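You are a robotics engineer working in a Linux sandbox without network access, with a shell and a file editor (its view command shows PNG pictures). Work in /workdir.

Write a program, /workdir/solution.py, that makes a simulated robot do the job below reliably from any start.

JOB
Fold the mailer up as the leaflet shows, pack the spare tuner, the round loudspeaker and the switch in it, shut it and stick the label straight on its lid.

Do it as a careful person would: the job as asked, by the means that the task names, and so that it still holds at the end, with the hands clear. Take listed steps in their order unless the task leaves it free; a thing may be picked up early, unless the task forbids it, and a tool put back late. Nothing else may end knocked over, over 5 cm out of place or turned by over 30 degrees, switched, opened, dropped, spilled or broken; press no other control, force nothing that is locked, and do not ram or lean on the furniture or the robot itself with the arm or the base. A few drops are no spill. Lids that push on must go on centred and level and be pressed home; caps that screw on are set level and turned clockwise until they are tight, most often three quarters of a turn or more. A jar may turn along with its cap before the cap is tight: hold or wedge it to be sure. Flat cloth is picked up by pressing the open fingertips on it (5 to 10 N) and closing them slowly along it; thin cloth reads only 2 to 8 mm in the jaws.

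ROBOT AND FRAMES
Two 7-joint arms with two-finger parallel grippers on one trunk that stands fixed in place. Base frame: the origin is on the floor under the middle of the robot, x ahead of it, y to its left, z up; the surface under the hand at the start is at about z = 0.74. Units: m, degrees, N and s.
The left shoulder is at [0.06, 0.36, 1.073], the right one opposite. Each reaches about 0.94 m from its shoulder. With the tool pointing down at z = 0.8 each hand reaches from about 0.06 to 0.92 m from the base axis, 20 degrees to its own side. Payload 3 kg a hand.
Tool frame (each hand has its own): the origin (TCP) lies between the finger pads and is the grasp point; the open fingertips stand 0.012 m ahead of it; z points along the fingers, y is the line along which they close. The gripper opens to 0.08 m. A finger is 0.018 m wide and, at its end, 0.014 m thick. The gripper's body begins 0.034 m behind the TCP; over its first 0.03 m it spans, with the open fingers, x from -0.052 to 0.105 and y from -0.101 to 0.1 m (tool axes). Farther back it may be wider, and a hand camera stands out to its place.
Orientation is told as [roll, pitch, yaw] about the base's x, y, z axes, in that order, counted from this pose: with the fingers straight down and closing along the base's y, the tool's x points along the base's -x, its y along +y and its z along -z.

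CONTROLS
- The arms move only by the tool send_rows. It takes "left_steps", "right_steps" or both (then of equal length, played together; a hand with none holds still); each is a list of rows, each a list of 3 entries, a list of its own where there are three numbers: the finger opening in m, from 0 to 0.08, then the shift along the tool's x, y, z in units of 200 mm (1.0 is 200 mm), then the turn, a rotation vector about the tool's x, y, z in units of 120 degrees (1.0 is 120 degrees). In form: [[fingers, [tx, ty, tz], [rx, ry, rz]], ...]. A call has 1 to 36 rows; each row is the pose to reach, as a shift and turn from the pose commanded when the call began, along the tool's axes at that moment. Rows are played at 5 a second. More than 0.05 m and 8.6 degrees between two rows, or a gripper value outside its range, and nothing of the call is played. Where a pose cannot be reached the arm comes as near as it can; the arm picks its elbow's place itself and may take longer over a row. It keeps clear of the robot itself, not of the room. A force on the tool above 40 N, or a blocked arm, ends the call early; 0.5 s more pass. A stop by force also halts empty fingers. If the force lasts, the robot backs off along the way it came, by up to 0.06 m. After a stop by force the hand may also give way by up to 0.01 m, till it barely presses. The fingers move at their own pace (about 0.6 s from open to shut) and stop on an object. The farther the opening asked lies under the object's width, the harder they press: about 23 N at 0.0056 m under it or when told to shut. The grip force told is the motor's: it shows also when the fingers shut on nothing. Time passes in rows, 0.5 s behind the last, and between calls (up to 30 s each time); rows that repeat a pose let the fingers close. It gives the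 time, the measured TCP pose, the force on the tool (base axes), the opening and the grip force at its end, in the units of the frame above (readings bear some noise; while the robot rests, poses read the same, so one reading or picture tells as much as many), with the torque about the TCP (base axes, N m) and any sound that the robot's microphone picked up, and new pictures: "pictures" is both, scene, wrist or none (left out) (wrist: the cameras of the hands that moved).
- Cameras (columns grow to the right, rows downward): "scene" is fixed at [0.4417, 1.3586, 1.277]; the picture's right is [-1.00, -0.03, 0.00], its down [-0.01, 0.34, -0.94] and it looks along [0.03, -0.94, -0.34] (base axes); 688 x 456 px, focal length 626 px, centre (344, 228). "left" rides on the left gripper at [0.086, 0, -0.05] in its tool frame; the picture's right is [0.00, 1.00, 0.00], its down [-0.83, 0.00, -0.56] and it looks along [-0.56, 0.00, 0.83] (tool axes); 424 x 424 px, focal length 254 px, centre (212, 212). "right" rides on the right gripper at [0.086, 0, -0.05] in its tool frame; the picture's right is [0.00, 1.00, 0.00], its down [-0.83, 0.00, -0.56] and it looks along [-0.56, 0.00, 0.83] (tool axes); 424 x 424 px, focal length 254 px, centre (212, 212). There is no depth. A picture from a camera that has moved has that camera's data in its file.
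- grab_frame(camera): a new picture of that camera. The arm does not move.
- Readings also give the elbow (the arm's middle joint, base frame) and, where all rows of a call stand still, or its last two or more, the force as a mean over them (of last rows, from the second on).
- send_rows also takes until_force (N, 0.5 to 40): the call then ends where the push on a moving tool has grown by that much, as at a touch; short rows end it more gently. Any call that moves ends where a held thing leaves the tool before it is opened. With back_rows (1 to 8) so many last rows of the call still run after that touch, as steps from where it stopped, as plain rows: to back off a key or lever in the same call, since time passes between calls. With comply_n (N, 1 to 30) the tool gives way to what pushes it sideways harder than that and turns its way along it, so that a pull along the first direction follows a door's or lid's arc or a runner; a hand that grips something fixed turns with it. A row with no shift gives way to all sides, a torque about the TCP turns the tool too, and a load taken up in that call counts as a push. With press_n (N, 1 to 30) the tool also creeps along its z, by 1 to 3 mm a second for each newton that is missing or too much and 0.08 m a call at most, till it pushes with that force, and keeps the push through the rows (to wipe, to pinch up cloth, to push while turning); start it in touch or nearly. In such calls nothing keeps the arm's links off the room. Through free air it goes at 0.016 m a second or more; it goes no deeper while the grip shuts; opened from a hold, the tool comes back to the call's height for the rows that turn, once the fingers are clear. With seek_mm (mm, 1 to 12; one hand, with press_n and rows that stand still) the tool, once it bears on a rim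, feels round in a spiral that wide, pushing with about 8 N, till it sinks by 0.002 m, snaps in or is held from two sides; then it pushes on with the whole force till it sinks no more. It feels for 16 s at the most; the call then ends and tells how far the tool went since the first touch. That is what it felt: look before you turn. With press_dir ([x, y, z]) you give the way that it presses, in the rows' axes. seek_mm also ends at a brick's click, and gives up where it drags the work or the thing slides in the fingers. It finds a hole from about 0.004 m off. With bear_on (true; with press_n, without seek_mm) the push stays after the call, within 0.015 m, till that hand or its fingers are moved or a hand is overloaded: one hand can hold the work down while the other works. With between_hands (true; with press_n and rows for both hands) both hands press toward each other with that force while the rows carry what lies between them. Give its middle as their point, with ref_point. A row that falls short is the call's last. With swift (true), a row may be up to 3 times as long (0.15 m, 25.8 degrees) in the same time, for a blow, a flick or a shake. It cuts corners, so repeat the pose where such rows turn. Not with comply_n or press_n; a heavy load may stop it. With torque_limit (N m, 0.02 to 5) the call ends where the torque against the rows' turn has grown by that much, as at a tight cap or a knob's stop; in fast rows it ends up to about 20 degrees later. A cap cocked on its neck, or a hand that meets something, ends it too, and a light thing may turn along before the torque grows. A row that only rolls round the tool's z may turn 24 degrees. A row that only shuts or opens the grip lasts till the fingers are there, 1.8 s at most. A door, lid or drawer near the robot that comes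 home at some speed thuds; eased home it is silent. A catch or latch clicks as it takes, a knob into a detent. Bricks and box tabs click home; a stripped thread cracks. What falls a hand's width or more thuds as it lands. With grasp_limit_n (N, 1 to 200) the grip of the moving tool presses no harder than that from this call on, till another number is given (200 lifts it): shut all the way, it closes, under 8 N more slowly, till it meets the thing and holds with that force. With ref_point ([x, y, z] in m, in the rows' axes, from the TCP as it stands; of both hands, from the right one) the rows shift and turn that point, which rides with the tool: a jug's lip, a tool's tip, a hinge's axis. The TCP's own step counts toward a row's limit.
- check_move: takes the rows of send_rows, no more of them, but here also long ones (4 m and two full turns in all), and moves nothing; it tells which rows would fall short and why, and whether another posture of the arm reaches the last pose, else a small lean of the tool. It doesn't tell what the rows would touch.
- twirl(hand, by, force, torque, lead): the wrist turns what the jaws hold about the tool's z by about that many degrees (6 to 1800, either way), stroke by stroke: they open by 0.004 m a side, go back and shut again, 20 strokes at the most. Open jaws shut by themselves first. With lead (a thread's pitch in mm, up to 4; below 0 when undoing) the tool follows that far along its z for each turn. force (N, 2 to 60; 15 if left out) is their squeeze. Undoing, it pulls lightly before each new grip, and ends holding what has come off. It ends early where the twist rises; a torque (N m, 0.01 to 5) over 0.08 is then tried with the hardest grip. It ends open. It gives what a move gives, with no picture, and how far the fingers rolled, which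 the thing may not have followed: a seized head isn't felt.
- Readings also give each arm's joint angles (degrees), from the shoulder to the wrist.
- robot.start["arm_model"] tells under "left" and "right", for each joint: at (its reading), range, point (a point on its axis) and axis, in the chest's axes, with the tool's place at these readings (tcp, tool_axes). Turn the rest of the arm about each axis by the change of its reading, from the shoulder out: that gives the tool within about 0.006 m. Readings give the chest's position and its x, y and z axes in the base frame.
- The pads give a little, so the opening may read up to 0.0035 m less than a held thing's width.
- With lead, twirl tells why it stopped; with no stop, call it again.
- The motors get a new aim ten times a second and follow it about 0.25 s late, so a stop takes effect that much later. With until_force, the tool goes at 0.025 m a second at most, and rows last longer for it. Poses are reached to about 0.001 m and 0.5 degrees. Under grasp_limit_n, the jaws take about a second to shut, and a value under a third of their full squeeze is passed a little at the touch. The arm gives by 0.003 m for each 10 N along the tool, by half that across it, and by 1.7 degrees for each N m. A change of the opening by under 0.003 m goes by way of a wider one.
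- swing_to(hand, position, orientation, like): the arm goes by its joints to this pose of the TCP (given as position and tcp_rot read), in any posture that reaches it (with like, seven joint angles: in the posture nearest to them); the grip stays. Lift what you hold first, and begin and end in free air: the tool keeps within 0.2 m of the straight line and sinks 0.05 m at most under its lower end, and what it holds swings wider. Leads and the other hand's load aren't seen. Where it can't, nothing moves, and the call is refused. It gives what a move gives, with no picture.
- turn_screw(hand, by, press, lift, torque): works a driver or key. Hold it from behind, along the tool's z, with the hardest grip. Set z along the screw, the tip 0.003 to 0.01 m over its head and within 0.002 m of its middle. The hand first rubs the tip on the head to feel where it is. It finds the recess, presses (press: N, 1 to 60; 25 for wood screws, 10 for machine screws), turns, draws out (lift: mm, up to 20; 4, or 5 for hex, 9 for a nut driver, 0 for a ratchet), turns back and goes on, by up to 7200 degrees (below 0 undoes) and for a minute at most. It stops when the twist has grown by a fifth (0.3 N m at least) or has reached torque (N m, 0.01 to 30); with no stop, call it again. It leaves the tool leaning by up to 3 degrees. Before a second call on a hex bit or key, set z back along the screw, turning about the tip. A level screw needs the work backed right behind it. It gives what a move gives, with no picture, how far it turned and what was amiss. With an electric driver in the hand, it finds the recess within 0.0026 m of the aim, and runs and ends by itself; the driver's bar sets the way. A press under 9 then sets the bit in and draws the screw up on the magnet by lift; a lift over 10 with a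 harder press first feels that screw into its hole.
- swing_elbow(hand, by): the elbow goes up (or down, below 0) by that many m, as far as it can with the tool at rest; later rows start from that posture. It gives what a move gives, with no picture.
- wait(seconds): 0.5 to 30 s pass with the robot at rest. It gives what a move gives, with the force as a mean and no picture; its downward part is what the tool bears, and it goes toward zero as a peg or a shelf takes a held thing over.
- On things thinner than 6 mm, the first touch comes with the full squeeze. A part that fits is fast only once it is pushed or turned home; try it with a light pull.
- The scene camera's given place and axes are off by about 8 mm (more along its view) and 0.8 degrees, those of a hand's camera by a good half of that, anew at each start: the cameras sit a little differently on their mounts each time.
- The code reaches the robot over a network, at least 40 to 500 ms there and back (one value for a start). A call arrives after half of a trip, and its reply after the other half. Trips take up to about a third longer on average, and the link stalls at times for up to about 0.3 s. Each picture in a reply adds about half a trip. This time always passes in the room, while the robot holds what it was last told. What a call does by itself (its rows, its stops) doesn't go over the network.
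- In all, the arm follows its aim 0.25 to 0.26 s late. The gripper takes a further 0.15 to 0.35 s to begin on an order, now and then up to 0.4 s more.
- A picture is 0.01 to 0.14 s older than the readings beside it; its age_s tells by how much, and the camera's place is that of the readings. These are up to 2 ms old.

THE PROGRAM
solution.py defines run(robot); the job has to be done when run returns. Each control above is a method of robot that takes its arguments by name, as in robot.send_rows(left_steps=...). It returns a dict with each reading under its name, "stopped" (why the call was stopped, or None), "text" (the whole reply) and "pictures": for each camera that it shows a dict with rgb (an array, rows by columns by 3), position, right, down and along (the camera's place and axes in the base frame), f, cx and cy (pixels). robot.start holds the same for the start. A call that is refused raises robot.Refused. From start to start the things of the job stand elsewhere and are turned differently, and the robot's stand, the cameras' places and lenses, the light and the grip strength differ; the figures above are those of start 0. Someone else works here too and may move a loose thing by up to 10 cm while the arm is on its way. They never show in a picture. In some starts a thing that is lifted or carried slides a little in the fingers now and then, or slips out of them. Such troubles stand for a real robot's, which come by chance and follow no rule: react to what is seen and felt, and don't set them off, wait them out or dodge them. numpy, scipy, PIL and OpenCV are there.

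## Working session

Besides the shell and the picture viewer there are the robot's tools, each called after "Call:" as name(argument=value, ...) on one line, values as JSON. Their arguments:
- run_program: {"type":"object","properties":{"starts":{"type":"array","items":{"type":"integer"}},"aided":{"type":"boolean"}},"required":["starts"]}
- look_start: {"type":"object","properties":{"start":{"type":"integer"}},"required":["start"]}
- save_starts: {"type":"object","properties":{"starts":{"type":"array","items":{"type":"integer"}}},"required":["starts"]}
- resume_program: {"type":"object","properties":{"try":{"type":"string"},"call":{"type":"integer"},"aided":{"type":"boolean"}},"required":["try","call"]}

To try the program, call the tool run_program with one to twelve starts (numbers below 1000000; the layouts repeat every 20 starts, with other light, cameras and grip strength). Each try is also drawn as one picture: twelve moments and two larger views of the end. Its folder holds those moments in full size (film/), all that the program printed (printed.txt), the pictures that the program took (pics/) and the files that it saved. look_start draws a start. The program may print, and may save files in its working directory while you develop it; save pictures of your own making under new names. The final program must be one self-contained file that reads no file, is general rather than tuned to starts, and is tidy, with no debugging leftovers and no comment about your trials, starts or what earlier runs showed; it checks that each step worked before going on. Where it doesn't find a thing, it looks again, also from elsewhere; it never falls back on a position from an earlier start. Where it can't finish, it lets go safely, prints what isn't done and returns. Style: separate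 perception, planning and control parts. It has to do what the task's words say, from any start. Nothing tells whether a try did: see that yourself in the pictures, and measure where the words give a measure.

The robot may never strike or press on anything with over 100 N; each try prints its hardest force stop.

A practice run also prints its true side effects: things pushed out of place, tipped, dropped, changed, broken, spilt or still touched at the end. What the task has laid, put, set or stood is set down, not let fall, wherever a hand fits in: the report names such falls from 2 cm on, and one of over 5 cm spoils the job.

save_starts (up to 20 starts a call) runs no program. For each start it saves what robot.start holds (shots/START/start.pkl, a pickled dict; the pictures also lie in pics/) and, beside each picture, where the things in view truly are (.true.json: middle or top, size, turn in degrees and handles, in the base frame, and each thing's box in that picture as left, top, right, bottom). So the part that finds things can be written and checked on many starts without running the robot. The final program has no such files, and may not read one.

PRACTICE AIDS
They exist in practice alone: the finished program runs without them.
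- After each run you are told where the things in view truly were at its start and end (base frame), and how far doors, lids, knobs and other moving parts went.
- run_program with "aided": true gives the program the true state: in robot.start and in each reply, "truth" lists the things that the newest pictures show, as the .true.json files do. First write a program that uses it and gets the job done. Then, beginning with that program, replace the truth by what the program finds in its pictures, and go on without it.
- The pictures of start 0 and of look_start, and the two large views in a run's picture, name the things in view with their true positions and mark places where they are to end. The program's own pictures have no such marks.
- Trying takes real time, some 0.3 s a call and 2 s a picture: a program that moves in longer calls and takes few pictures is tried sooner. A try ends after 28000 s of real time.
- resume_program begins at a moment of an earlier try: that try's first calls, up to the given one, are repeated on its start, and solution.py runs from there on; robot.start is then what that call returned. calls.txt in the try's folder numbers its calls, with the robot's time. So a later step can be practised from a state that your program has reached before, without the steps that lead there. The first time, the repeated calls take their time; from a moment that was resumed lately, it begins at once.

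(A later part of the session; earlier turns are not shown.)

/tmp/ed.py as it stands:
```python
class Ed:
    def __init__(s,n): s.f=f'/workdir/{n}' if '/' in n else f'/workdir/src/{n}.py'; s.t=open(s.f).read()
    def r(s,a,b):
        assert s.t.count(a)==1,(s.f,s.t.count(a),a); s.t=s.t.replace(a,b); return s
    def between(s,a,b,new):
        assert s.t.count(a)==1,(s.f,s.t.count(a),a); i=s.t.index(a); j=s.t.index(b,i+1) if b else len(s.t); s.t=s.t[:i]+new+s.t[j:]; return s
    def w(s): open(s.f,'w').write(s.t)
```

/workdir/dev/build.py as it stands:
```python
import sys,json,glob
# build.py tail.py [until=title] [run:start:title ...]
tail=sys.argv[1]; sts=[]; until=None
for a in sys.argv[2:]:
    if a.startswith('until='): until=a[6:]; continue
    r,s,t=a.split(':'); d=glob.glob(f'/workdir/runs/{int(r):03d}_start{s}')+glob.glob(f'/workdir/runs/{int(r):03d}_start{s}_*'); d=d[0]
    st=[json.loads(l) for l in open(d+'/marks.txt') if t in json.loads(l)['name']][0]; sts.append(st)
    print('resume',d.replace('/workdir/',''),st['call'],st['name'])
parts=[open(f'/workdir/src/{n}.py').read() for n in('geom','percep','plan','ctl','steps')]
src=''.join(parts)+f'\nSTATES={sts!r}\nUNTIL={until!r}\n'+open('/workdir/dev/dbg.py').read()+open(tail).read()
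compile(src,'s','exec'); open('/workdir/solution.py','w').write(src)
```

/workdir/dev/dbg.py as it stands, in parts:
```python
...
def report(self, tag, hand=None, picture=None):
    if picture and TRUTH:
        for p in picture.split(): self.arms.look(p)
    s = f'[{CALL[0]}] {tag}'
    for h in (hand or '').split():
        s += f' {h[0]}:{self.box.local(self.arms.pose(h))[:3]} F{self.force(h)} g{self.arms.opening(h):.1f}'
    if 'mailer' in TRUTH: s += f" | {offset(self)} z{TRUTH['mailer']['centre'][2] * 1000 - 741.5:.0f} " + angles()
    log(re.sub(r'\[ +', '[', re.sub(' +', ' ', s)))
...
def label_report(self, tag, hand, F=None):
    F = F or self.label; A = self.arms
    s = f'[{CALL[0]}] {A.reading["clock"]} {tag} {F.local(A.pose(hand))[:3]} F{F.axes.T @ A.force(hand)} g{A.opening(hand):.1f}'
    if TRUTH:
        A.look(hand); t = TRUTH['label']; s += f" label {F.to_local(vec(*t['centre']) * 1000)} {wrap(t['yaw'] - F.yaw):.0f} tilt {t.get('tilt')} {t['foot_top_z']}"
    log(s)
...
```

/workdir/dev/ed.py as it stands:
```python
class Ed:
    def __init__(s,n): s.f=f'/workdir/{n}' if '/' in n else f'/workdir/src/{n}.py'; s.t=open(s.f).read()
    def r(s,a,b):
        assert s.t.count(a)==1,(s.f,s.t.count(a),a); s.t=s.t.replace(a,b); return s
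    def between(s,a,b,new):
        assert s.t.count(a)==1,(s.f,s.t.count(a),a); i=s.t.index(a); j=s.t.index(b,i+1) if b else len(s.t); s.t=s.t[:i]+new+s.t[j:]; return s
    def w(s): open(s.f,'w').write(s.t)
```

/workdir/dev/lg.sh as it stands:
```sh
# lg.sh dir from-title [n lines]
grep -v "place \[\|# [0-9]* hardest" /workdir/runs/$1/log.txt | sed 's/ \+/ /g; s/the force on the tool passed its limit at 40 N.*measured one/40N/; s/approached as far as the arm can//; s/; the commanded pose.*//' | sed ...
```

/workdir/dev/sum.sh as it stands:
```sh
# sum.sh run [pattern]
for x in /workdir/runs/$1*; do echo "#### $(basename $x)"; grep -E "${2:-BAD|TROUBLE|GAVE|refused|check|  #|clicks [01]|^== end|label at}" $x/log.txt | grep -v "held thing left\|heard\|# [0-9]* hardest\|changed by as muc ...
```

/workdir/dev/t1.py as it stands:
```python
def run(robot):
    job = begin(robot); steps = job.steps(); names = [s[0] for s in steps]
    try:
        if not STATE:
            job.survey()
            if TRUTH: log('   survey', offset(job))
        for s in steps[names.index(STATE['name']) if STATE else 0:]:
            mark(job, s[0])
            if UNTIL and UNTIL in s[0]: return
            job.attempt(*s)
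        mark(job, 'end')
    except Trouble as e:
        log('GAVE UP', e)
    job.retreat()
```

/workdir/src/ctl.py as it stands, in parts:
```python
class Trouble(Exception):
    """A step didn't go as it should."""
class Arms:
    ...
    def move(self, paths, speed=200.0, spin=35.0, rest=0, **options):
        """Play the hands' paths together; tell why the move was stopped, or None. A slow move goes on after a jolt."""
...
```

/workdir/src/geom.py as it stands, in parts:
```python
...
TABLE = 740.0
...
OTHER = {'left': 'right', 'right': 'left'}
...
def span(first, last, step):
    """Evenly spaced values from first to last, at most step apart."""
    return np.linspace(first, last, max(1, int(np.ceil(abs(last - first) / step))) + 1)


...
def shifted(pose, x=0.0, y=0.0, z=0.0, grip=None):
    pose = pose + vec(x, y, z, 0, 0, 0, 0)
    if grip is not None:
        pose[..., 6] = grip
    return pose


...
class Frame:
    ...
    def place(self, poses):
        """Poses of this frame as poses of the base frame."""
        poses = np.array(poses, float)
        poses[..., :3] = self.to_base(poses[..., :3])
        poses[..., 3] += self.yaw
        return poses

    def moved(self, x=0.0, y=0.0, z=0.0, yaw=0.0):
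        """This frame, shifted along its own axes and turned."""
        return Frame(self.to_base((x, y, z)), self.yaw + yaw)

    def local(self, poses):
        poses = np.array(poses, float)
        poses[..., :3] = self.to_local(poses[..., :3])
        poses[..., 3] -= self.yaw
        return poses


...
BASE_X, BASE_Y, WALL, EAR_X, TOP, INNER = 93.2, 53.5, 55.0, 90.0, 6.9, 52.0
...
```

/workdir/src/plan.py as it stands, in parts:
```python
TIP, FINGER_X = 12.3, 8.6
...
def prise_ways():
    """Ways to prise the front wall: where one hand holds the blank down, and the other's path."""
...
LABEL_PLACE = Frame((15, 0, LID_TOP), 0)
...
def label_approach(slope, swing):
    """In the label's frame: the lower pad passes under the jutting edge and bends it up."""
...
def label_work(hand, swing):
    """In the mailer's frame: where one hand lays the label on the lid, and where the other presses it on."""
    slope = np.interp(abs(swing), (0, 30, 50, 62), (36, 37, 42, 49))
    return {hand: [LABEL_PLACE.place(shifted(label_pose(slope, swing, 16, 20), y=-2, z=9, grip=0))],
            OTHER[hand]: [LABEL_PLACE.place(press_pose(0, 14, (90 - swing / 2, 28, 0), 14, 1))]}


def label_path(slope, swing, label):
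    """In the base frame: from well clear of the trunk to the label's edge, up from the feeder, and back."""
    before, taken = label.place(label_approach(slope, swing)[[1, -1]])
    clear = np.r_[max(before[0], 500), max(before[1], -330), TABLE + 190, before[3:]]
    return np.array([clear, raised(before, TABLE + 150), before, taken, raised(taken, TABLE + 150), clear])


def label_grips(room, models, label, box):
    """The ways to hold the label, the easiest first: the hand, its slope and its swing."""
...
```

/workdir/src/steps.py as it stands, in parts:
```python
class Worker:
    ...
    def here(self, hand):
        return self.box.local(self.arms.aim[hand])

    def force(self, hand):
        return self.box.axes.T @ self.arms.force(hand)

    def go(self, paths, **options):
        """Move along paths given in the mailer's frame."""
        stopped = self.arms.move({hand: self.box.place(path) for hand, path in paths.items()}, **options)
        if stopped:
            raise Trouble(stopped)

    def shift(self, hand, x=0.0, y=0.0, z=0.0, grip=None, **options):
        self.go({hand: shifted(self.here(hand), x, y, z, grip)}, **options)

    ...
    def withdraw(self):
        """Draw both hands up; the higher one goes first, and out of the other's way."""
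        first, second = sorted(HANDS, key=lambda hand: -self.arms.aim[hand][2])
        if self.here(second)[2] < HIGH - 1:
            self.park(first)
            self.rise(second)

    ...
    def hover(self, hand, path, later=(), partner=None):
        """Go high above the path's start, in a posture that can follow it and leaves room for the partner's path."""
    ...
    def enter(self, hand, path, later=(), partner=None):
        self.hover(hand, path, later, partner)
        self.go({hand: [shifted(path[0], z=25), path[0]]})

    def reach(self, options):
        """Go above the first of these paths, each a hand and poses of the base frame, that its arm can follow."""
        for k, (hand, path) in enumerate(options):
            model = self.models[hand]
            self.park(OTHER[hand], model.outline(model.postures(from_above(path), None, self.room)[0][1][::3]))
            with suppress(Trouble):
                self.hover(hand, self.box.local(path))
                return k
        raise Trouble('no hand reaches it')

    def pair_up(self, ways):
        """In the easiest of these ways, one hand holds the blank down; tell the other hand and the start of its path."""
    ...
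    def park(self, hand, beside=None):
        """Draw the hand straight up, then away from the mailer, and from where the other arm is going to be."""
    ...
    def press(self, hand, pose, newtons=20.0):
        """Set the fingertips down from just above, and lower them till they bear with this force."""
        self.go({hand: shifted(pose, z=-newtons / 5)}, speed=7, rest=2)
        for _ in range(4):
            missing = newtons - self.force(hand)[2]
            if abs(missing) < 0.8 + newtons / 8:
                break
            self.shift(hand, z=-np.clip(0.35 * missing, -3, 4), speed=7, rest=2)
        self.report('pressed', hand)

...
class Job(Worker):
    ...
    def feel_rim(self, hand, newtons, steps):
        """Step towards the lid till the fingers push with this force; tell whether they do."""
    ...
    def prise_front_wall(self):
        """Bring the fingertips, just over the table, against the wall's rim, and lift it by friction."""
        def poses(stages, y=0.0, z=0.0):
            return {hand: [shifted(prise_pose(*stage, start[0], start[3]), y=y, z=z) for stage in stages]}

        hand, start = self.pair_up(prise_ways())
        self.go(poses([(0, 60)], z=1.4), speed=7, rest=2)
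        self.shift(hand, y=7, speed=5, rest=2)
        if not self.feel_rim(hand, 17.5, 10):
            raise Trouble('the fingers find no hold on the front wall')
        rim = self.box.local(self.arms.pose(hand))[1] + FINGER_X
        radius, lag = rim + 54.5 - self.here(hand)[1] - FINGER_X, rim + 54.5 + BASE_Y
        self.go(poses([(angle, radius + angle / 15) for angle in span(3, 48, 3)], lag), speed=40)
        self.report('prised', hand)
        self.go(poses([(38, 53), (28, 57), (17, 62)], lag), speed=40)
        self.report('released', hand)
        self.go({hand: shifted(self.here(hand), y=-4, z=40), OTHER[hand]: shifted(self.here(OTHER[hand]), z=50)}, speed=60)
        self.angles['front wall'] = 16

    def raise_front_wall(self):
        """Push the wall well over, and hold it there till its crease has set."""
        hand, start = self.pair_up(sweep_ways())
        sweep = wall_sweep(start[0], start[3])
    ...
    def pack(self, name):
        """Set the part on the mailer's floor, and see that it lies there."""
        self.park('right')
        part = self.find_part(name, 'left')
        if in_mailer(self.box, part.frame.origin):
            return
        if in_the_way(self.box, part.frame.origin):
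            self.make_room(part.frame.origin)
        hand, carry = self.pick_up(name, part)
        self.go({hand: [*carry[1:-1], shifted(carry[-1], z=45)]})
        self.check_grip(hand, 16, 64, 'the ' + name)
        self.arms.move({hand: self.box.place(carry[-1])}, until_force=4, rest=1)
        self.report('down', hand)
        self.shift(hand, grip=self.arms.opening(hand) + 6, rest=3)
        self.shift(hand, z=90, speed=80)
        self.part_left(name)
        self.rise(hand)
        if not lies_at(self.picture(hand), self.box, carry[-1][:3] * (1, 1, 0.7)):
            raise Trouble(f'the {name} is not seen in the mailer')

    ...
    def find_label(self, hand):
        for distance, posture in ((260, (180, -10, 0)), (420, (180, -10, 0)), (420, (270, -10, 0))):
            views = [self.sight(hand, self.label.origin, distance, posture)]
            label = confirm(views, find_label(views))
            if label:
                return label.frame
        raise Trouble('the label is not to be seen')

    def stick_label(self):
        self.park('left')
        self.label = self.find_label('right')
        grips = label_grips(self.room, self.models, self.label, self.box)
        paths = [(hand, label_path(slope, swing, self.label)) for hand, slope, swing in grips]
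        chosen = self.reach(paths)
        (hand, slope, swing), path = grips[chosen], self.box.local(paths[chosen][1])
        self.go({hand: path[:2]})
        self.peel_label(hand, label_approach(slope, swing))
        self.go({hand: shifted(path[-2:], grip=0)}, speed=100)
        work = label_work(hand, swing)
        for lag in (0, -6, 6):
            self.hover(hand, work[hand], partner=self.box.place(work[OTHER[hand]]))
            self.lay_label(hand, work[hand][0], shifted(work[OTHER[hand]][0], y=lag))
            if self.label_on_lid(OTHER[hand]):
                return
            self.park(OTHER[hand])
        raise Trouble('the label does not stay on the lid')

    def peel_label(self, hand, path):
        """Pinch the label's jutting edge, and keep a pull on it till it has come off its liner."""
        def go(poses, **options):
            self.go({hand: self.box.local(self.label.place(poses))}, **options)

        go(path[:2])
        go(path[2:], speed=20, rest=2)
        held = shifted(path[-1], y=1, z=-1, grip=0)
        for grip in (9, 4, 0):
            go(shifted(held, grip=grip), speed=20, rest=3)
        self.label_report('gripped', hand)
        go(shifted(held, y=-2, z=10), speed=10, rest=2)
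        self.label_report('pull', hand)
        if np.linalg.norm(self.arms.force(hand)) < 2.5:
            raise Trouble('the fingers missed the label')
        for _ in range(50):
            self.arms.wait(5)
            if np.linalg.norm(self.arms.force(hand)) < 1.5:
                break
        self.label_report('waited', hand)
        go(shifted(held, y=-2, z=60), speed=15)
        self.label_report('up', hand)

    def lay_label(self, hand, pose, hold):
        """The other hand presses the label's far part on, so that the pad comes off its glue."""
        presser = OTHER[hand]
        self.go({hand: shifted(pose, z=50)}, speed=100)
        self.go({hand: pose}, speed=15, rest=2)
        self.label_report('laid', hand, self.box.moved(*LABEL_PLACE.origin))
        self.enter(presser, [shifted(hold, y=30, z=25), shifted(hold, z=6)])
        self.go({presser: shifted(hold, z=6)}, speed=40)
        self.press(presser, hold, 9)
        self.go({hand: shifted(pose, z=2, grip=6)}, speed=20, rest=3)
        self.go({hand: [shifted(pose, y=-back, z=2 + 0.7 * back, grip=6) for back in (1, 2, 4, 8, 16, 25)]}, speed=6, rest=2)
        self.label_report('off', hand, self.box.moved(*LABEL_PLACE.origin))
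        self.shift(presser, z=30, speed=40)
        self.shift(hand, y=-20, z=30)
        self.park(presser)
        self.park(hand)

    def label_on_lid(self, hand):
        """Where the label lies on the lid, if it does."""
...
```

```bash
cd /workdir && cat > /tmp/e.py <<'E'
exec(open('/workdir/dev/ed.py').read())
e=Ed('steps')
e.between("        hand, start = self.pair_up(prise_ways())","        self.go({hand: shifted(self.here(hand), y=-4, z=40)",'''        hand, start = self.pair_up(prise_ways())
        lag = 0.0
        for _ in range(3):
            self.go(poses([(0, 60)], lag, 1.4), speed=10, rest=2)
            for _ in range(2):
                self.shift(hand, y=3.5, z=TABLE + TIP + 0.7 - self.arms.pose(hand)[2], speed=5, rest=2)
            if not self.feel_rim(hand, 17.5, 10):
                raise Trouble('the fingers find no hold on the front wall')
            rim = self.box.local(self.arms.pose(hand))[1] + FINGER_X
            radius, lag = rim + 54.5 - self.here(hand)[1] - FINGER_X, rim + 54.5 + BASE_Y
            self.go(poses([(angle, radius + angle / 15) for angle in span(3, 48, 4.5)], lag), speed=40)
            self.report('prised', hand)
            lifted = np.linalg.norm(self.force(hand)) > 3
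            self.go(poses([(38, 53), (28, 57), (17, 62)], lag), speed=40)
            if lifted:
                break
''')
e.r('''    def reach(self, options):
''','''    def reach(self, options, partner=None):
''').r("self.hover(hand, self.box.local(path))","self.hover(hand, self.box.local(path), partner=partner)")
e.r('''        self.arms.move({hand: self.box.place(carry[-1])}, until_force=4, rest=1)
        self.report('down', hand)
''','''        for _ in range(4):
            self.arms.move({hand: self.box.place(carry[-1])}, until_force=4, rest=1)
            self.report('down', hand)
            if self.here(hand)[2] < carry[-1][2] + 3 or self.force(hand)[2] > 2:
                break
''')
e.between("    def stick_label(self):","    def peel_label(",'''    def stick_label(self):
        self.park('left')
        self.label = self.find_label('right')
        hand, slope, swing = self.rehearse(label_grips(self.room, self.models, self.label, self.box))
        path = self.box.local(label_path(slope, swing, self.label))
        self.go({hand: path[:2]})
        self.peel_label(hand, label_approach(slope, swing))
        self.go({hand: shifted(path[-2:], grip=0)}, speed=100)
        for lag in (0, -6, 6):
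            self.lay_label(hand, *self.meet_on_lid(hand, swing, lag))
            if self.label_on_lid(OTHER[hand]):
                return
        raise Trouble('the label does not stay on the lid')

    def rehearse(self, grips):
        """A peeled label can't be put down: go through the motions first, and tell the grip with which they work."""
        for hand, slope, swing in grips:
            with suppress(Trouble):
                self.meet_on_lid(hand, swing)
                self.withdraw()
                self.reach([(hand, label_path(slope, swing, self.label))])
                return hand, slope, swing
            self.withdraw()
        raise Trouble('no hand reaches the label')

    def meet_on_lid(self, hand, swing, lag=0.0):
        """Lower one hand to where it lays the label, and bring the other over it; tell their poses for laying."""
        work = label_work(hand, swing)
        pose, hold = work[hand][0], shifted(work[OTHER[hand]][0], y=lag)
        self.reach([(hand, self.box.place([pose]))], self.box.place([hold]))
        self.go({hand: shifted(pose, z=50)}, speed=100)
        self.go({hand: pose}, speed=15, rest=2)
        self.label_report('laid', hand, self.box.moved(*LABEL_PLACE.origin))
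        self.enter(OTHER[hand], [shifted(hold, y=30, z=25), shifted(hold, z=6)])
        return pose, hold

''')
e.between('''        self.go({hand: shifted(pose, z=50)}, speed=100)
        self.go({hand: pose}, speed=15, rest=2)
        self.label_report('laid', hand, self.box.moved(*LABEL_PLACE.origin))
        self.enter(presser''',"        self.go({presser: shifted(hold, z=6)}, speed=40)","")
e.w()
E
python /tmp/e.py; python dev/build.py dev/t1.py; sed -n '/def lay_label/,/def label_on/p' src/steps.py | head -8; sed -i 's/{2:-BAD|TROUBLE|GAVE|refused|check|  #|clicks \[01\]|^== end|label at}/{2:-BAD|TROUBLE|GAVE|check|  #|clicks [01]|dabbed|prised}/' dev/sum.sh; cat dev/sum.sh | cut -c1-200
```

```text
    def lay_label(self, hand, pose, hold):
        """The other hand presses the label's far part on, so that the pad comes off its glue."""
        presser = OTHER[hand]
        self.go({presser: shifted(hold, z=6)}, speed=40)
        self.press(presser, hold, 9)
        self.go({hand: shifted(pose, z=2, grip=6)}, speed=20, rest=3)
        self.go({hand: [shifted(pose, y=-back, z=2 + 0.7 * back, grip=6) for back in (1, 2, 4, 8, 16, 25)]}, speed=6, rest=2)
        self.label_report('off', hand, self.box.moved(*LABEL_PLACE.origin))
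# sum.sh run [pattern]
for x in /workdir/runs/$1*; do echo "#### $(basename $x)"; grep -E "${2:-BAD|TROUBLE|GAVE|check|  #|clicks [01]|dabbed|prised}" $x/log.txt | grep -v "held thing left\|heard\|# [0-9]* hardest\|changed 
```

Call:
run_program(starts=[16,0,8,11], aided=true)

```text
start 16: the program ran to its end; ended at 1964 s after 858 calls; force stops 0; side effects: none; picture: runs/075_start16/film.png
truly, at the start (base frame, m): mailer middle [0.436, -0.097, 0.741], turned -15.0 degrees; spare tuner middle [0.423, 0.311, 0.753], turned -158.0 degrees; mailer inside top [0.437, -0.093, 0.743], turned -15.0 degrees; round loudspeaker middle [0.495, 0.346, 0.757], turned 112.0 degrees; switch middle [0.569, 0.377, 0.755], turned 112.0 degrees; label middle [0.436, -0.42, 0.815], turned -99.0 degrees; mailer right outer wall middle [0.553, -0.127, 0.741], turned to -0.0 degrees (shut 90.0, open 0.0); mailer right wall top middle [0.583, -0.135, 0.741], turned to 0.0 degrees (shut 90.0, open 0.0); mailer right front ear middle [0.525, -0.203, 0.741], turned to -0.0 degrees (shut 90.0, open 0.0); mailer right inner wall middle [0.612, -0.143, 0.741], turned to 0.0 degrees (shut 90.0, open 0.0); mailer right back ear middle [0.566, -0.048, 0.741], turned to 0.0 degrees (shut 90.0, open 0.0); mailer front wall middle [0.415, -0.175, 0.741], turned to 0.0 degrees (shut 90.0, open 0.0); mailer back wall middle [0.456, -0.018, 0.741], turned to -0.0 degrees (shut 90.0, open 0.0); order board middle [0.495, 0.346, 0.743], turned 112.0 degrees; mailer right lid wing middle [0.575, 0.033, 0.741], turned to 0.0 degrees (shut 90.0, open 0.0); mailer tuck flap middle [0.496, 0.132, 0.741], turned to -0.0 degrees (shut 90.0, open 0.0)
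truly, at the end (base frame, m): label middle [0.518, 0.024, 0.796], turned -95.0 degrees; mailer right wall top middle [0.523, -0.054, 0.797], turned to 83.8 degrees (shut 90.0, open 0.0); mailer lid middle [0.523, 0.036, 0.794], turned to 92.7 degrees (shut 90.0, open 0.0); mailer right lid wing middle [0.524, -0.043, 0.774], turned to 97.9 degrees (shut 90.0, open 0.0); mailer right inner wall middle [0.523, -0.05, 0.77], turned to 95.4 degrees (shut 90.0, open 0.0); mailer right outer wall middle [0.523, -0.057, 0.769], turned to 89.5 degrees (shut 90.0, open 0.0); mailer back wall middle [0.574, 0.037, 0.769], turned to 89.8 degrees (shut 90.0, open 0.0); order board middle [0.495, 0.346, 0.743], turned 112.0 degrees; mailer tuck flap middle [0.471, 0.035, 0.768], turned to 86.6 degrees (shut 90.0, open 0.0); mailer front wall middle [0.467, 0.035, 0.769], turned to 89.0 degrees (shut 90.0, open 0.0); mailer left wall top middle [0.519, 0.126, 0.796], turned to 91.1 degrees (shut 90.0, open 0.0); mailer left inner wall middle [0.519, 0.122, 0.769], turned to 88.1 degrees (shut 90.0, open 0.0); mailer left outer wall middle [0.519, 0.13, 0.769], turned to 89.5 degrees (shut 90.0, open 0.0); mailer left front ear middle [0.488, 0.126, 0.768], turned to 89.4 degrees (shut 90.0, open 0.0); mailer leaflet middle [0.832, -0.035, 0.873], turned -91.0 degrees
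truly, parts that move: mailer right outer wall turns from 90 (shut) to 0 (open) degrees: -0 at the start, -0 to 90.6 on the way, 89.5 at the end; mailer right wall top turns from 90 (shut) to 0 (open) degrees: 0 at the start, 0 to 87.3 on the way, 83.8 at the end; mailer right front ear turns from 90 (shut) to 0 (open) degrees: -0 at the start, -12 to 161.2 on the way, 89.5 at the end; mailer right inner wall turns from 90 (shut) to 0 (open) degrees: 0 at the start, 0 to 118.8 on the way, 95.4 at the end; mailer right back ear turns from 90 (shut) to 0 (open) degrees: 0 at the start, -1.2 to 157.4 on the way, 89.5 at the end; mailer front wall turns from 90 (shut) to 0 (open) degrees: 0 at the start, 0 to 142.1 on the way, 89 at the end; mailer back wall turns from 90 (shut) to 0 (open) degrees: -0 at the start, -0.1 to 91.4 on the way, 89.8 at the end; mailer right lid wing turns from 90 (shut) to 0 (open) degrees: 0 at the start, 0 to 165 on the way, 97.9 at the end
pack the loudspeaker: the loudspeaker is not to be seen
press the label down: the label is not seen straight on the lid
press the label down: the label is not seen straight on the lid
press the label down: the label is not seen straight on the lid
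press the label down: the label is not seen straight on the lid

start 0: the program ran to its end; ended at 1361 s after 623 calls; force stops 0; side effects: none; picture: runs/075_start0/film.png
truly, at the start (base frame, m): mailer middle [0.497, 0.007, 0.741], turned 40.0 degrees; spare tuner middle [0.531, 0.332, 0.753], turned -83.0 degrees; mailer inside top [0.495, 0.01, 0.743], turned 40.0 degrees; round loudspeaker middle [0.517, 0.411, 0.757], turned -173.0 degrees; switch middle [0.507, 0.491, 0.755], turned -173.0 degrees; label middle [0.452, -0.247, 0.815], turned -80.0 degrees; order board middle [0.517, 0.411, 0.743], turned -173.0 degrees; mailer left outer wall middle [0.405, -0.071, 0.741], turned to -0.0 degrees (shut 90.0, open 0.0); mailer left wall top middle [0.382, -0.091, 0.741], turned to 0.0 degrees (shut 90.0, open 0.0); mailer left back ear middle [0.359, -0.006, 0.741], turned to 0.0 degrees (shut 90.0, open 0.0); mailer left inner wall middle [0.359, -0.111, 0.741], turned to 0.0 degrees (shut 90.0, open 0.0); mailer left front ear middle [0.463, -0.127, 0.741], turned to -0.0 degrees (shut 90.0, open 0.0); mailer right lid wing middle [0.47, 0.196, 0.741], turned to 0.0 degrees (shut 90.0, open 0.0); mailer back wall middle [0.445, 0.069, 0.741], turned to -0.0 degrees (shut 90.0, open 0.0); mailer front wall middle [0.55, -0.054, 0.741], turned to 0.0 degrees (shut 90.0, open 0.0); mailer left lid wing middle [0.315, 0.064, 0.741], turned to 0.0 degrees (shut 90.0, open 0.0)
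truly, at the end (base frame, m): label middle [0.496, 0.044, 0.796], turned -89.0 degrees; mailer lid middle [0.5, 0.059, 0.794], turned to 91.6 degrees (shut 90.0, open 0.0); mailer right wall top middle [0.501, -0.031, 0.797], turned to 83.5 degrees (shut 90.0, open 0.0); mailer left wall top middle [0.497, 0.149, 0.797], turned to 90.5 degrees (shut 90.0, open 0.0); mailer back wall middle [0.552, 0.06, 0.769], turned to 91.0 degrees (shut 90.0, open 0.0); mailer right lid wing middle [0.502, -0.02, 0.774], turned to 97.0 degrees (shut 90.0, open 0.0); mailer front wall middle [0.445, 0.058, 0.769], turned to 88.9 degrees (shut 90.0, open 0.0); mailer tuck flap middle [0.449, 0.058, 0.768], turned to 87.9 degrees (shut 90.0, open 0.0); mailer right inner wall middle [0.501, -0.027, 0.77], turned to 95.7 degrees (shut 90.0, open 0.0); mailer right outer wall middle [0.501, -0.034, 0.769], turned to 89.5 degrees (shut 90.0, open 0.0); mailer left inner wall middle [0.497, 0.145, 0.769], turned to 88.8 degrees (shut 90.0, open 0.0); mailer left outer wall middle [0.497, 0.153, 0.769], turned to 89.5 degrees (shut 90.0, open 0.0); mailer left front ear middle [0.467, 0.149, 0.768], turned to 89.4 degrees (shut 90.0, open 0.0); label feeder middle [0.494, -0.239, 0.777], turned -78.0 degrees; mailer leaflet middle [0.826, -0.028, 0.873], turned -106.0 degrees
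truly, parts that move: mailer left outer wall turns from 90 (shut) to 0 (open) degrees: -0 at the start, -0 to 90.5 on the way, 89.5 at the end; mailer left wall top turns from 90 (shut) to 0 (open) degrees: 0 at the start, -0.1 to 98.6 on the way, 90.5 at the end; mailer left back ear turns from 90 (shut) to 0 (open) degrees: 0 at the start, -3.7 to 160.7 on the way, 89.5 at the end; mailer left inner wall turns from 90 (shut) to 0 (open) degrees: 0 at the start, 0 to 104.5 on the way, 88.8 at the end; mailer left front ear turns from 90 (shut) to 0 (open) degrees: -0 at the start, -1 to 161 on the way, 89.4 at the end; mailer right lid wing turns from 90 (shut) to 0 (open) degrees: 0 at the start, 0 to 165 on the way, 97 at the end; mailer back wall turns from 90 (shut) to 0 (open) degrees: -0 at the start, -0.1 to 91.4 on the way, 91 at the end; mailer front wall turns from 90 (shut) to 0 (open) degrees: 0 at the start, 0 to 140.6 on the way, 88.9 at the end

start 8: the program ran to its end; ended at 1469 s after 678 calls; force stops 1, the hardest at 40 N; side effects: none; picture: runs/075_start8/film.png
truly, at the start (base frame, m): mailer middle [0.352, -0.083, 0.741], turned -62.0 degrees; spare tuner middle [0.314, 0.198, 0.753], turned -169.0 degrees; mailer inside top [0.356, -0.082, 0.743], turned -62.0 degrees; round loudspeaker middle [0.392, 0.218, 0.757], turned 101.0 degrees; switch middle [0.47, 0.233, 0.755], turned 101.0 degrees; label middle [0.439, -0.483, 0.815], turned -73.0 degrees; mailer right back ear middle [0.475, -0.147, 0.741], turned to 0.0 degrees (shut 90.0, open 0.0); mailer right wall top middle [0.423, -0.218, 0.741], turned to 0.0 degrees (shut 90.0, open 0.0); mailer right inner wall middle [0.437, -0.245, 0.741],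 turned to 0.0 degrees (shut 90.0, open 0.0); mailer right outer wall middle [0.408, -0.191, 0.741], turned to -0.0 degrees (shut 90.0, open 0.0); mailer right lid wing middle [0.542, -0.099, 0.741], turned to 0.0 degrees (shut 90.0, open 0.0); mailer right front ear middle [0.334, -0.221, 0.741], turned to -0.0 degrees (shut 90.0, open 0.0); mailer back wall middle [0.424, -0.046, 0.741], turned to -0.0 degrees (shut 90.0, open 0.0); mailer lid middle [0.494, -0.009, 0.741], turned to -0.0 degrees (shut 90.0, open 0.0); mailer front wall middle [0.281, -0.121, 0.741], turned to 0.0 degrees (shut 90.0, open 0.0); mailer tuck flap middle [0.561, 0.026, 0.741], turned to -0.0 degrees (shut 90.0, open 0.0)
truly, at the end (base frame, m): mailer middle [0.558, 0.028, 0.741], turned -109.0 degrees; label middle [0.553, 0.014, 0.796], turned -109.0 degrees; mailer lid middle [0.561, 0.028, 0.794], turned to 93.4 degrees (shut 90.0, open 0.0); mailer right wall top middle [0.529, -0.057, 0.797], turned to 84.5 degrees (shut 90.0, open 0.0); mailer left wall top middle [0.587, 0.114, 0.796], turned to 91.3 degrees (shut 90.0, open 0.0); mailer back wall middle [0.609, 0.011, 0.769], turned to 89.1 degrees (shut 90.0, open 0.0); mailer right lid wing middle [0.535, -0.049, 0.774], turned to 94.8 degrees (shut 90.0, open 0.0); mailer tuck flap middle [0.511, 0.044, 0.768], turned to 85.8 degrees (shut 90.0, open 0.0); mailer front wall middle [0.507, 0.046, 0.769], turned to 88.9 degrees (shut 90.0, open 0.0); mailer right inner wall middle [0.53, -0.054, 0.77], turned to 94.7 degrees (shut 90.0, open 0.0); mailer right outer wall middle [0.528, -0.06, 0.769], turned to 89.5 degrees (shut 90.0, open 0.0); mailer left inner wall middle [0.586, 0.11, 0.769], turned to 88.0 degrees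 (shut 90.0, open 0.0); mailer left outer wall middle [0.588, 0.117, 0.769], turned to 89.5 degrees (shut 90.0, open 0.0); mailer left front ear middle [0.558, 0.123, 0.768], turned to 89.4 degrees (shut 90.0, open 0.0); mailer leaflet middle [0.785, -0.087, 0.873], turned -86.0 degrees; label feeder middle [0.482, -0.47, 0.777], turned -73.0 degrees
truly, parts that move: mailer right back ear turns from 90 (shut) to 0 (open) degrees: 0 at the start, -1.1 to 159.8 on the way, 89.4 at the end; mailer right wall top turns from 90 (shut) to 0 (open) degrees: 0 at the start, 0 to 88.9 on the way, 84.5 at the end; mailer right inner wall turns from 90 (shut) to 0 (open) degrees: 0 at the start, 0 to 117.3 on the way, 94.7 at the end; mailer right outer wall turns from 90 (shut) to 0 (open) degrees: -0 at the start, -0 to 90.4 on the way, 89.5 at the end; mailer right lid wing turns from 90 (shut) to 0 (open) degrees: 0 at the start, 0 to 161 on the way, 94.8 at the end; mailer right front ear turns from 90 (shut) to 0 (open) degrees: -0 at the start, -1.3 to 161.2 on the way, 89.5 at the end; mailer back wall turns from 90 (shut) to 0 (open) degrees: -0 at the start, -0.1 to 91.4 on the way, 89.1 at the end; mailer lid turns from 90 (shut) to 0 (open) degrees: -0 at the start, -3.9 to 93.5 on the way, 93.4 at the end
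fold the left wing: not as it should be: left lid wing

start 11: the program ran to its end; ended at 1505 s after 718 calls; force stops 0; side effects: none; picture: runs/075_start11/film.png
truly, at the start (base frame, m): mailer middle [0.476, 0.173, 0.741], turned -80.0 degrees; spare tuner middle [0.786, 0.52, 0.753], turned 16.0 degrees; mailer inside top [0.48, 0.174, 0.743], turned -80.0 degrees; round loudspeaker middle [0.71, 0.493, 0.757], turned -74.0 degrees; switch middle [0.634, 0.469, 0.755], turned -74.0 degrees; label middle [0.557, -0.14, 0.815], turned -122.0 degrees; mailer right wall top middle [0.503, 0.023, 0.741], turned to 0.0 degrees (shut 90.0, open 0.0); mailer right outer wall middle [0.498, 0.054, 0.741], turned to -0.0 degrees (shut 90.0, open 0.0); mailer right inner wall middle [0.508, -0.006, 0.741], turned to 0.0 degrees (shut 90.0, open 0.0); mailer right back ear middle [0.575, 0.075, 0.741], turned to 0.0 degrees (shut 90.0, open 0.0); mailer left inner wall middle [0.444, 0.352, 0.741], turned to 0.0 degrees (shut 90.0, open 0.0); mailer left wall top middle [0.45, 0.322, 0.741], turned to 0.0 degrees (shut 90.0, open 0.0); mailer right front ear middle [0.418, 0.047, 0.741], turned to -0.0 degrees (shut 90.0, open 0.0); mailer right lid wing middle [0.653, 0.101, 0.741], turned to 0.0 degrees (shut 90.0, open 0.0); mailer left outer wall middle [0.455, 0.292, 0.741], turned to -0.0 degrees (shut 90.0, open 0.0); label feeder middle [0.599, -0.167, 0.777], turned -122.0 degrees
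truly, at the end (base frame, m): mailer middle [0.581, 0.15, 0.741], turned -78.0 degrees; label middle [0.582, 0.135, 0.796], turned -78.0 degrees; mailer lid middle [0.582, 0.15, 0.794], turned to 92.0 degrees (shut 90.0, open 0.0); mailer right wall top middle [0.6, 0.062, 0.797], turned to 79.4 degrees (shut 90.0, open 0.0); mailer left wall top middle [0.562, 0.238, 0.796], turned to 91.0 degrees (shut 90.0, open 0.0); mailer back wall middle [0.633, 0.161, 0.769], turned to 90.6 degrees (shut 90.0, open 0.0); mailer right inner wall middle [0.599, 0.065, 0.771], turned to 99.7 degrees (shut 90.0, open 0.0); mailer tuck flap middle [0.531, 0.139, 0.768], turned to 87.4 degrees (shut 90.0, open 0.0); mailer front wall middle [0.527, 0.138, 0.769], turned to 87.6 degrees (shut 90.0, open 0.0); mailer right outer wall middle [0.6, 0.058, 0.769], turned to 89.6 degrees (shut 90.0, open 0.0); mailer right front ear middle [0.569, 0.055, 0.769], turned to 89.5 degrees (shut 90.0, open 0.0); mailer left inner wall middle [0.562, 0.234, 0.769], turned to 88.2 degrees (shut 90.0, open 0.0); mailer left outer wall middle [0.561, 0.241, 0.769], turned to 89.5 degrees (shut 90.0, open 0.0); mailer left front ear middle [0.531, 0.231, 0.769], turned to 89.4 degrees (shut 90.0, open 0.0); label feeder middle [0.596, -0.165, 0.777], turned -122.0 degrees; mailer leaflet middle [0.883, 0.017, 0.873], turned -98.0 degrees
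truly, parts that move: mailer right wall top turns from 90 (shut) to 0 (open) degrees: 0 at the start, 0 to 84.6 on the way, 79.4 at the end; mailer right outer wall turns from 90 (shut) to 0 (open) degrees: -0 at the start, -0 to 90.6 on the way, 89.6 at the end; mailer right inner wall turns from 90 (shut) to 0 (open) degrees: 0 at the start, 0 to 116 on the way, 99.7 at the end; mailer right back ear turns from 90 (shut) to 0 (open) degrees: 0 at the start, -1.2 to 160.3 on the way, 89.5 at the end; mailer left inner wall turns from 90 (shut) to 0 (open) degrees: 0 at the start, 0 to 109.2 on the way, 88.2 at the end; mailer left wall top turns from 90 (shut) to 0 (open) degrees: 0 at the start, -0.1 to 99.3 on the way, 91 at the end; mailer right front ear turns from 90 (shut) to 0 (open) degrees: -0 at the start, -6.3 to 161.8 on the way, 89.5 at the end; mailer right lid wing turns from 90 (shut) to 0 (open) degrees: 0 at the start, 0 to 159.4 on the way, 93.5 at the end
pack the switch: the left hand does not hold the switch
pack the switch: the left hand does not hold the switch
```

```bash
cd /workdir && N=14 W=150 sh dev/sum.sh 075
```

```text
#### 075_start0
[44] prised r:[28.2 -100.1 52.2] F[-1.3 -9.9 4.2] g0.2 | d(-0.1,1.2,0.1) z-0 fw=43
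[617] 1355.0 dabbed [ 26. -25.5 48.2] F[ 0.3 0.2 -0.4] g0.0 label [ 1.6 -2.7 0.5] 0 tilt 3 [0.794, 0.797]
#### 075_start11
[42] prised r:[40.9 -91.1 49.5] F[-0. 0.5 0.2] g0.0 | d(0.2,7.7,0.1) z-0 fw=13
[52] prised r:[39.6 -87.6 50.3] F[-0. -3.3 -1.6] g0.0 | d(-0.3,11.0,0.9) z2 fw=47
TROUBLE the left hand does not hold the switch [ 19.6 23.5 20.6 138.1 14.1 11.3 25.2] [ -4.2 -42.5 18. 157.9 13.5 63.6 -11.5]
TROUBLE the left hand does not hold the switch [ 5.5 20.1 1.3 155.6 -5.6 4.4 -27.4] [ -4.1 -42.3 18. 157.8 13.5 63.6 -11.4]
[712] 1499.2 dabbed [ 26.2 -23.9 48.1] F[-0. 0.8 1. ] g0.5 label [2.5 1.4 0.5] -1 tilt 3 [0.794, 0.798]
#### 075_start16
[43] prised r:[27.9 -99.7 52.2] F[-0.6 -8.7 4.4] g0.1 | d(0.7,1.8,-0.4) z-0 fw=44
TROUBLE the loudspeaker is not to be seen [ 21.4 -14.7 -1.6 134.9 16.6 55.8 -79.4] [ 0.6 -35.8 0.6 155. 0.4 60.9 -0.2]
 # 572 right hand out of reach, : row 5 (row 5: the arm would meet the other arm; short by 0.016 m and 0.0 degrees)
 # 573 right hand out of reach, : row 1 (row 1: the arm would meet the other arm; short by 0.005 m and 7.0 degrees)
 # 575 right hand out of reach, : row 1 (row 1: the arm would meet the other arm; short by 0.026 m and 0.0 degrees)
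 # 576 right hand out of reach, : row 1 (row 1: the arm would meet the other arm; short by 0.005 m and 7.0 degrees)
[701] 1703.9 dabbed [ 20.2 -28.8 47.8] F[-0.2 0.2 -0.3] g0.0 label [-1. -3.6 0.5] -6 tilt 3 [0.794, 0.798]
TROUBLE the label is not seen straight on the lid [ 32. 11.3 1.4 109.4 5.5 67.9 30.9] [ 10.4 -30.5 0.3 151.2 0.2 59.6 -0.5]
[715] LOCATED 0.92 d(-2.2,-2.3,-0.2) BAD BOX
[752] 1787.5 dabbed [ 20.6 -27.9 47.4] F[-0.3 -0.3 0.5] g0.1 label [ 0.7 -4.6 0.5] -7 tilt 3 [0.794, 0.798]
TROUBLE the label is not seen straight on the lid [ 31.4 11.7 2.2 108.8 5.4 68. 31. ] [ 10.2 -30.2 0.1 151. 0.2 59.5 -0.3]
[765] LOCATED 0.94 d(-5.3,-3.2,-0.1) BAD BOX
[799] 1867.3 dabbed [ 22. -29.4 48.1] F[-1.1 -0.1 -0.4] g0.2 label [-0.3 -2.6 0.5] -6 tilt 3 [0.794, 0.798]
TROUBLE the label is not seen straight on the lid [ 32. 12.2 1.8 108.2 5.3 68.1 31.3] [ 9.6 -30.3 0.2 151.1 0.3 59.1 -0.3]
#### 075_start8
[45] prised l:[-39.7 -91.5 50.7] F[-0.2 -0.4 -0.4] g0.0 | d(-0.4,6.4,-0.6) z-0 fw=15
[53] prised l:[-40.7 -89.7 48.9] F[0.1 -3. -1.3] g0.0 | d(-0.4,6.4,-0.6) z0 fw=53
 # 55 stopped in row 2 (right hand): 40N
[672] 1462.4 dabbed [ 25.8 -23.4 46.8] F[0.7 0.9 0. ] g0.2 label [1.1 2.1 0.5] 0 tilt 3 [0.794, 0.798]
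```

```bash
cd /workdir && W=150 sh dev/lg.sh 075_start16 'stick the' 60 | sed '/== press/,$d' | grep -v "split\|refused\|pressed\|posture"; W=150 sh dev/lg.sh 075_start16 'pack the loud' 9; W=130 sh dev/lg.sh 075_start11 'pack the switch' 22 | grep -v posture; W=170 sh dev/lg.sh 075_start11 'close the right' 70 | sed '/== close the left/,$d' | grep "pinch\|click\|pressed" | sed 's/d(.*z-*[0-9]//; s/[a-z]*e=[0-9]* //g' | cut -c1-130
```

```text
== stick the label on call 556 clock 1239.3
 label grips [(8.4, 'right', 56, 62), (10.3, 'right', 56, -62), (10.3, 'right', 54, 0.1), (10.6, 'right', 54, -0.1), (11.2, 'right', 56, -50)]
[565] 1263.3 laid [ -4.4 -26. 24.4] F[ 5.1 -3.8 15.2] g0.1 label [450.1 -89.2 19.5] -10 tilt 0 [0.815, 0.816]
 # 572 right hand out of reach, : row 5 (row 5: the arm would meet the other arm; short by 0.016 m and 0.0 degrees)
 # 573 right hand out of reach, : row 1 (row 1: the arm would meet the other arm; short by 0.005 m and 7.0 degrees)
 # 575 right hand out of reach, : row 1 (row 1: the arm would meet the other arm; short by 0.026 m and 0.0 degrees)
 # 576 right hand out of reach, : row 1 (row 1: the arm would meet the other arm; short by 0.005 m and 7.0 degrees)
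[584] 1298.5 gripped [ -5. -20.1 11.3] F[ 0.8 0.4 10.5] g1.1 label [ 0.1 -1. 9. ] -1 tilt 0 [0.815, 0.833]
[586] 1301.1 pull [ -4.2 -22.4 14.2] F[ -0.1 6.2 -14. ] g0.8 label [ 0.4 -2.9 11. ] 0 tilt 1 [0.817, 0.836]
[637] 1585.7 waited [ -3.3 -24.4 16.4] F[ 2.1 -4. -7.3] g0.9 label [-2.6 -3.4 11. ] -1 tilt 1 [0.816, 0.836]
[639] 1590.1 up [ -3.9 -21.6 64.7] F[ 1.3 3.6 -16.6] g0.8 label [-3.5 -3.5 49. ] -1 tilt 30 [0.843, 0.884]
[647] 1605.6 laid [ -4.3 -25.3 23.8] F[ 3.2 -3.5 13.4] g0.8 label [-5.9 -1.5 17.5] -4 tilt 24 [0.796, 0.83]
[655] 1626.2 off [ -4.6 -51.4 38.6] F[ 0.1 -0. 0.2] g6.6 label [-3. -5.6 0.5] -6 tilt 3 [0.794, 0.798]
 label at [-3.2 -4.7 0. ] -6.3
== pack the loudspeaker call 321 clock 785.2
TROUBLE the loudspeaker is not to be seen [ 21.4 -14.7 -1.6 134.9 16.6 55.8 -79.4] [ 0.6 -35.8 0.6 155. 0.4 60.9 -0.2]
[356] LOCATED 0.87 d(-0.1,-0.2,-0.4) 
 part grips [(0.7, 'left', 1), (0.8, 'left', 0), (0.9, 'left', 3)]
 split left 3
 seen loudspeaker [-0.4 -0.8 0. ] -112.5
[374] held l:[-363.4 -0.5 28.4] F[-0.1 0.1 0.1] g33.1 | d(-0.1,-0.5,-0.4) z-0 bw=87 fw=90 lbe=90 lfe=90 liw=86 low=90 lwt=93
 # 376 stopped in row 3 (left hand): the force on the tool changed by as much as was asked
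[376] down l:[4.9 7.5 27.4] F[-0.8 0.3 0.6] g33.1 | d(0.8,-0.4,-0.3) z-0 bw=87 fw=90 lbe=90 liw=86 rbe=89 rfe=90 riw=93 row=90 rwt=86
== pack the switch call 382 clock 868.5
 lever 0.89 1.45
 part grips [(0.8, 'left', 0), (0.9, 'left', 1)]
 seen switch [-10.1 -1. 0. ] 1.1
[399] held l:[-416. 171.2 24.3] F[0. 0. 0.1] g21.2 | d(-0.4,0.6,-0.8) z-0 lbe=89 lfe=90 liw=86 low=90 lwt=93 rfe=90 rwt=83
 # 400 stopped in row 19 (left hand): the held thing left the tool
TROUBLE the left hand does not hold the switch [ 19.6 23.5 20.6 138.1 14.1 11.3 25.2] [ -4.2 -42.5 18. 157.9 13.5 63.6 -11.5]
[410] LOCATED 0.87 d(0.3,0.3,-0.7) 
 lever 0.85 1.76
 part grips [(0.8, 'left', 0), (1.1, 'left', 1)]
 seen switch [-9.8 -0.3 0. ] 1.3
[433] held l:[-245.2 -20.3 18. ] F[-0. -0.2 -0. ] g0.2 | d(0.3,0.4,-0.8) z-0 bw=88 fw=90 lbe=89 lfe=90 liw=86 low=90 lwt=93
TROUBLE the left hand does not hold the switch [ 5.5 20.1 1.3 155.6 -5.6 4.4 -27.4] [ -4.1 -42.3 18. 157.8 13.5 63.6 -11.4]
[442] LOCATED 0.87 d(-0.2,0.6,-0.7) 
 lever 0.84 1.66
[462] gripped r:[91.1 -26.6 41.1] F[-0. 0.1 -0.1] g9.0 | d(1.2,0.6,-0.4) z0 bw=88 fw=90 liw=86 rbe=90 rfe=90 riw=97 row=90 rwt=83
[463] dragged r:[89.5 -27.9 41.4] F[1.3 -0.8 3.4] g9.0 | d(-0.8,-0.6,-0.4) z-0 bw=88 fw=90 liw=86 rbe=90 rfe=90 riw=98 row=90 rwt=
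 part grips [(3.8, 'right', 1), (5.3, 'right', 0), (7.1, 'left', 0)]
 seen switch [-8.7 -0.7 0. ] 0.6
[476] held r:[-411.9 215.8 18.4] F[-0.2 0. -0.1] g21.3 | d(-0.9,-0.9,-0.3) z-0 bw=88 liw=86 low=90 lwt=93
 # 478 stopped in row 3 (right hand): the force on the tool changed by as much as was asked
[240] ('pinch', 32, 0) r:[89.4 -3.3 32.3] F[0.4 -0.2 1.5] g12.4 |  bw=88 fw=83 riw=116 row=90 rwt=64
[241] ('pinch', 29, 0) r:[89.4 -2.2 31.1] F[0.7 -2.3 6.3] g12.7 |  bw=88 fw=83 riw=116 row=90 rwt=64
[242] ('pinch', 24.0, 0) r:[89.7 -2.1 26.9] F[-1.1 0.9 6.5] g12.7 |  bw=88 fw=83 riw=116 row=90 rwt=64
[243] ('pinch', np.float64(21.0), 0) r:[89.5 -2. 26.5] F[2.2 -2.3 13.1] g12.9 |  bw=88 fw=83 riw=111 row=90 rwt=69
[244] ('pinch', np.float64(18.0), 0) r:[89.5 -2. 25.3] F[5.8 -5.2 19.3] g13.1 |  bw=88 fw=83 riw=101 row=90 rwt=80
 # 245 heard: click, click
[245] ('pinch', np.float64(15.0), 2) r:[88.7 -1.9 25.3] F[6.7 -3.5 25.6] g14.2 |  bw=88 fw=83 riw=100 row=90 rwt=80
[268] pressed r:[85.4 -13.8 70.5] F[2.9 -5. 22. ] g0.0 |  bw=88 fw=84 riw=96 row=90 rwt=85
 clicks 2
```

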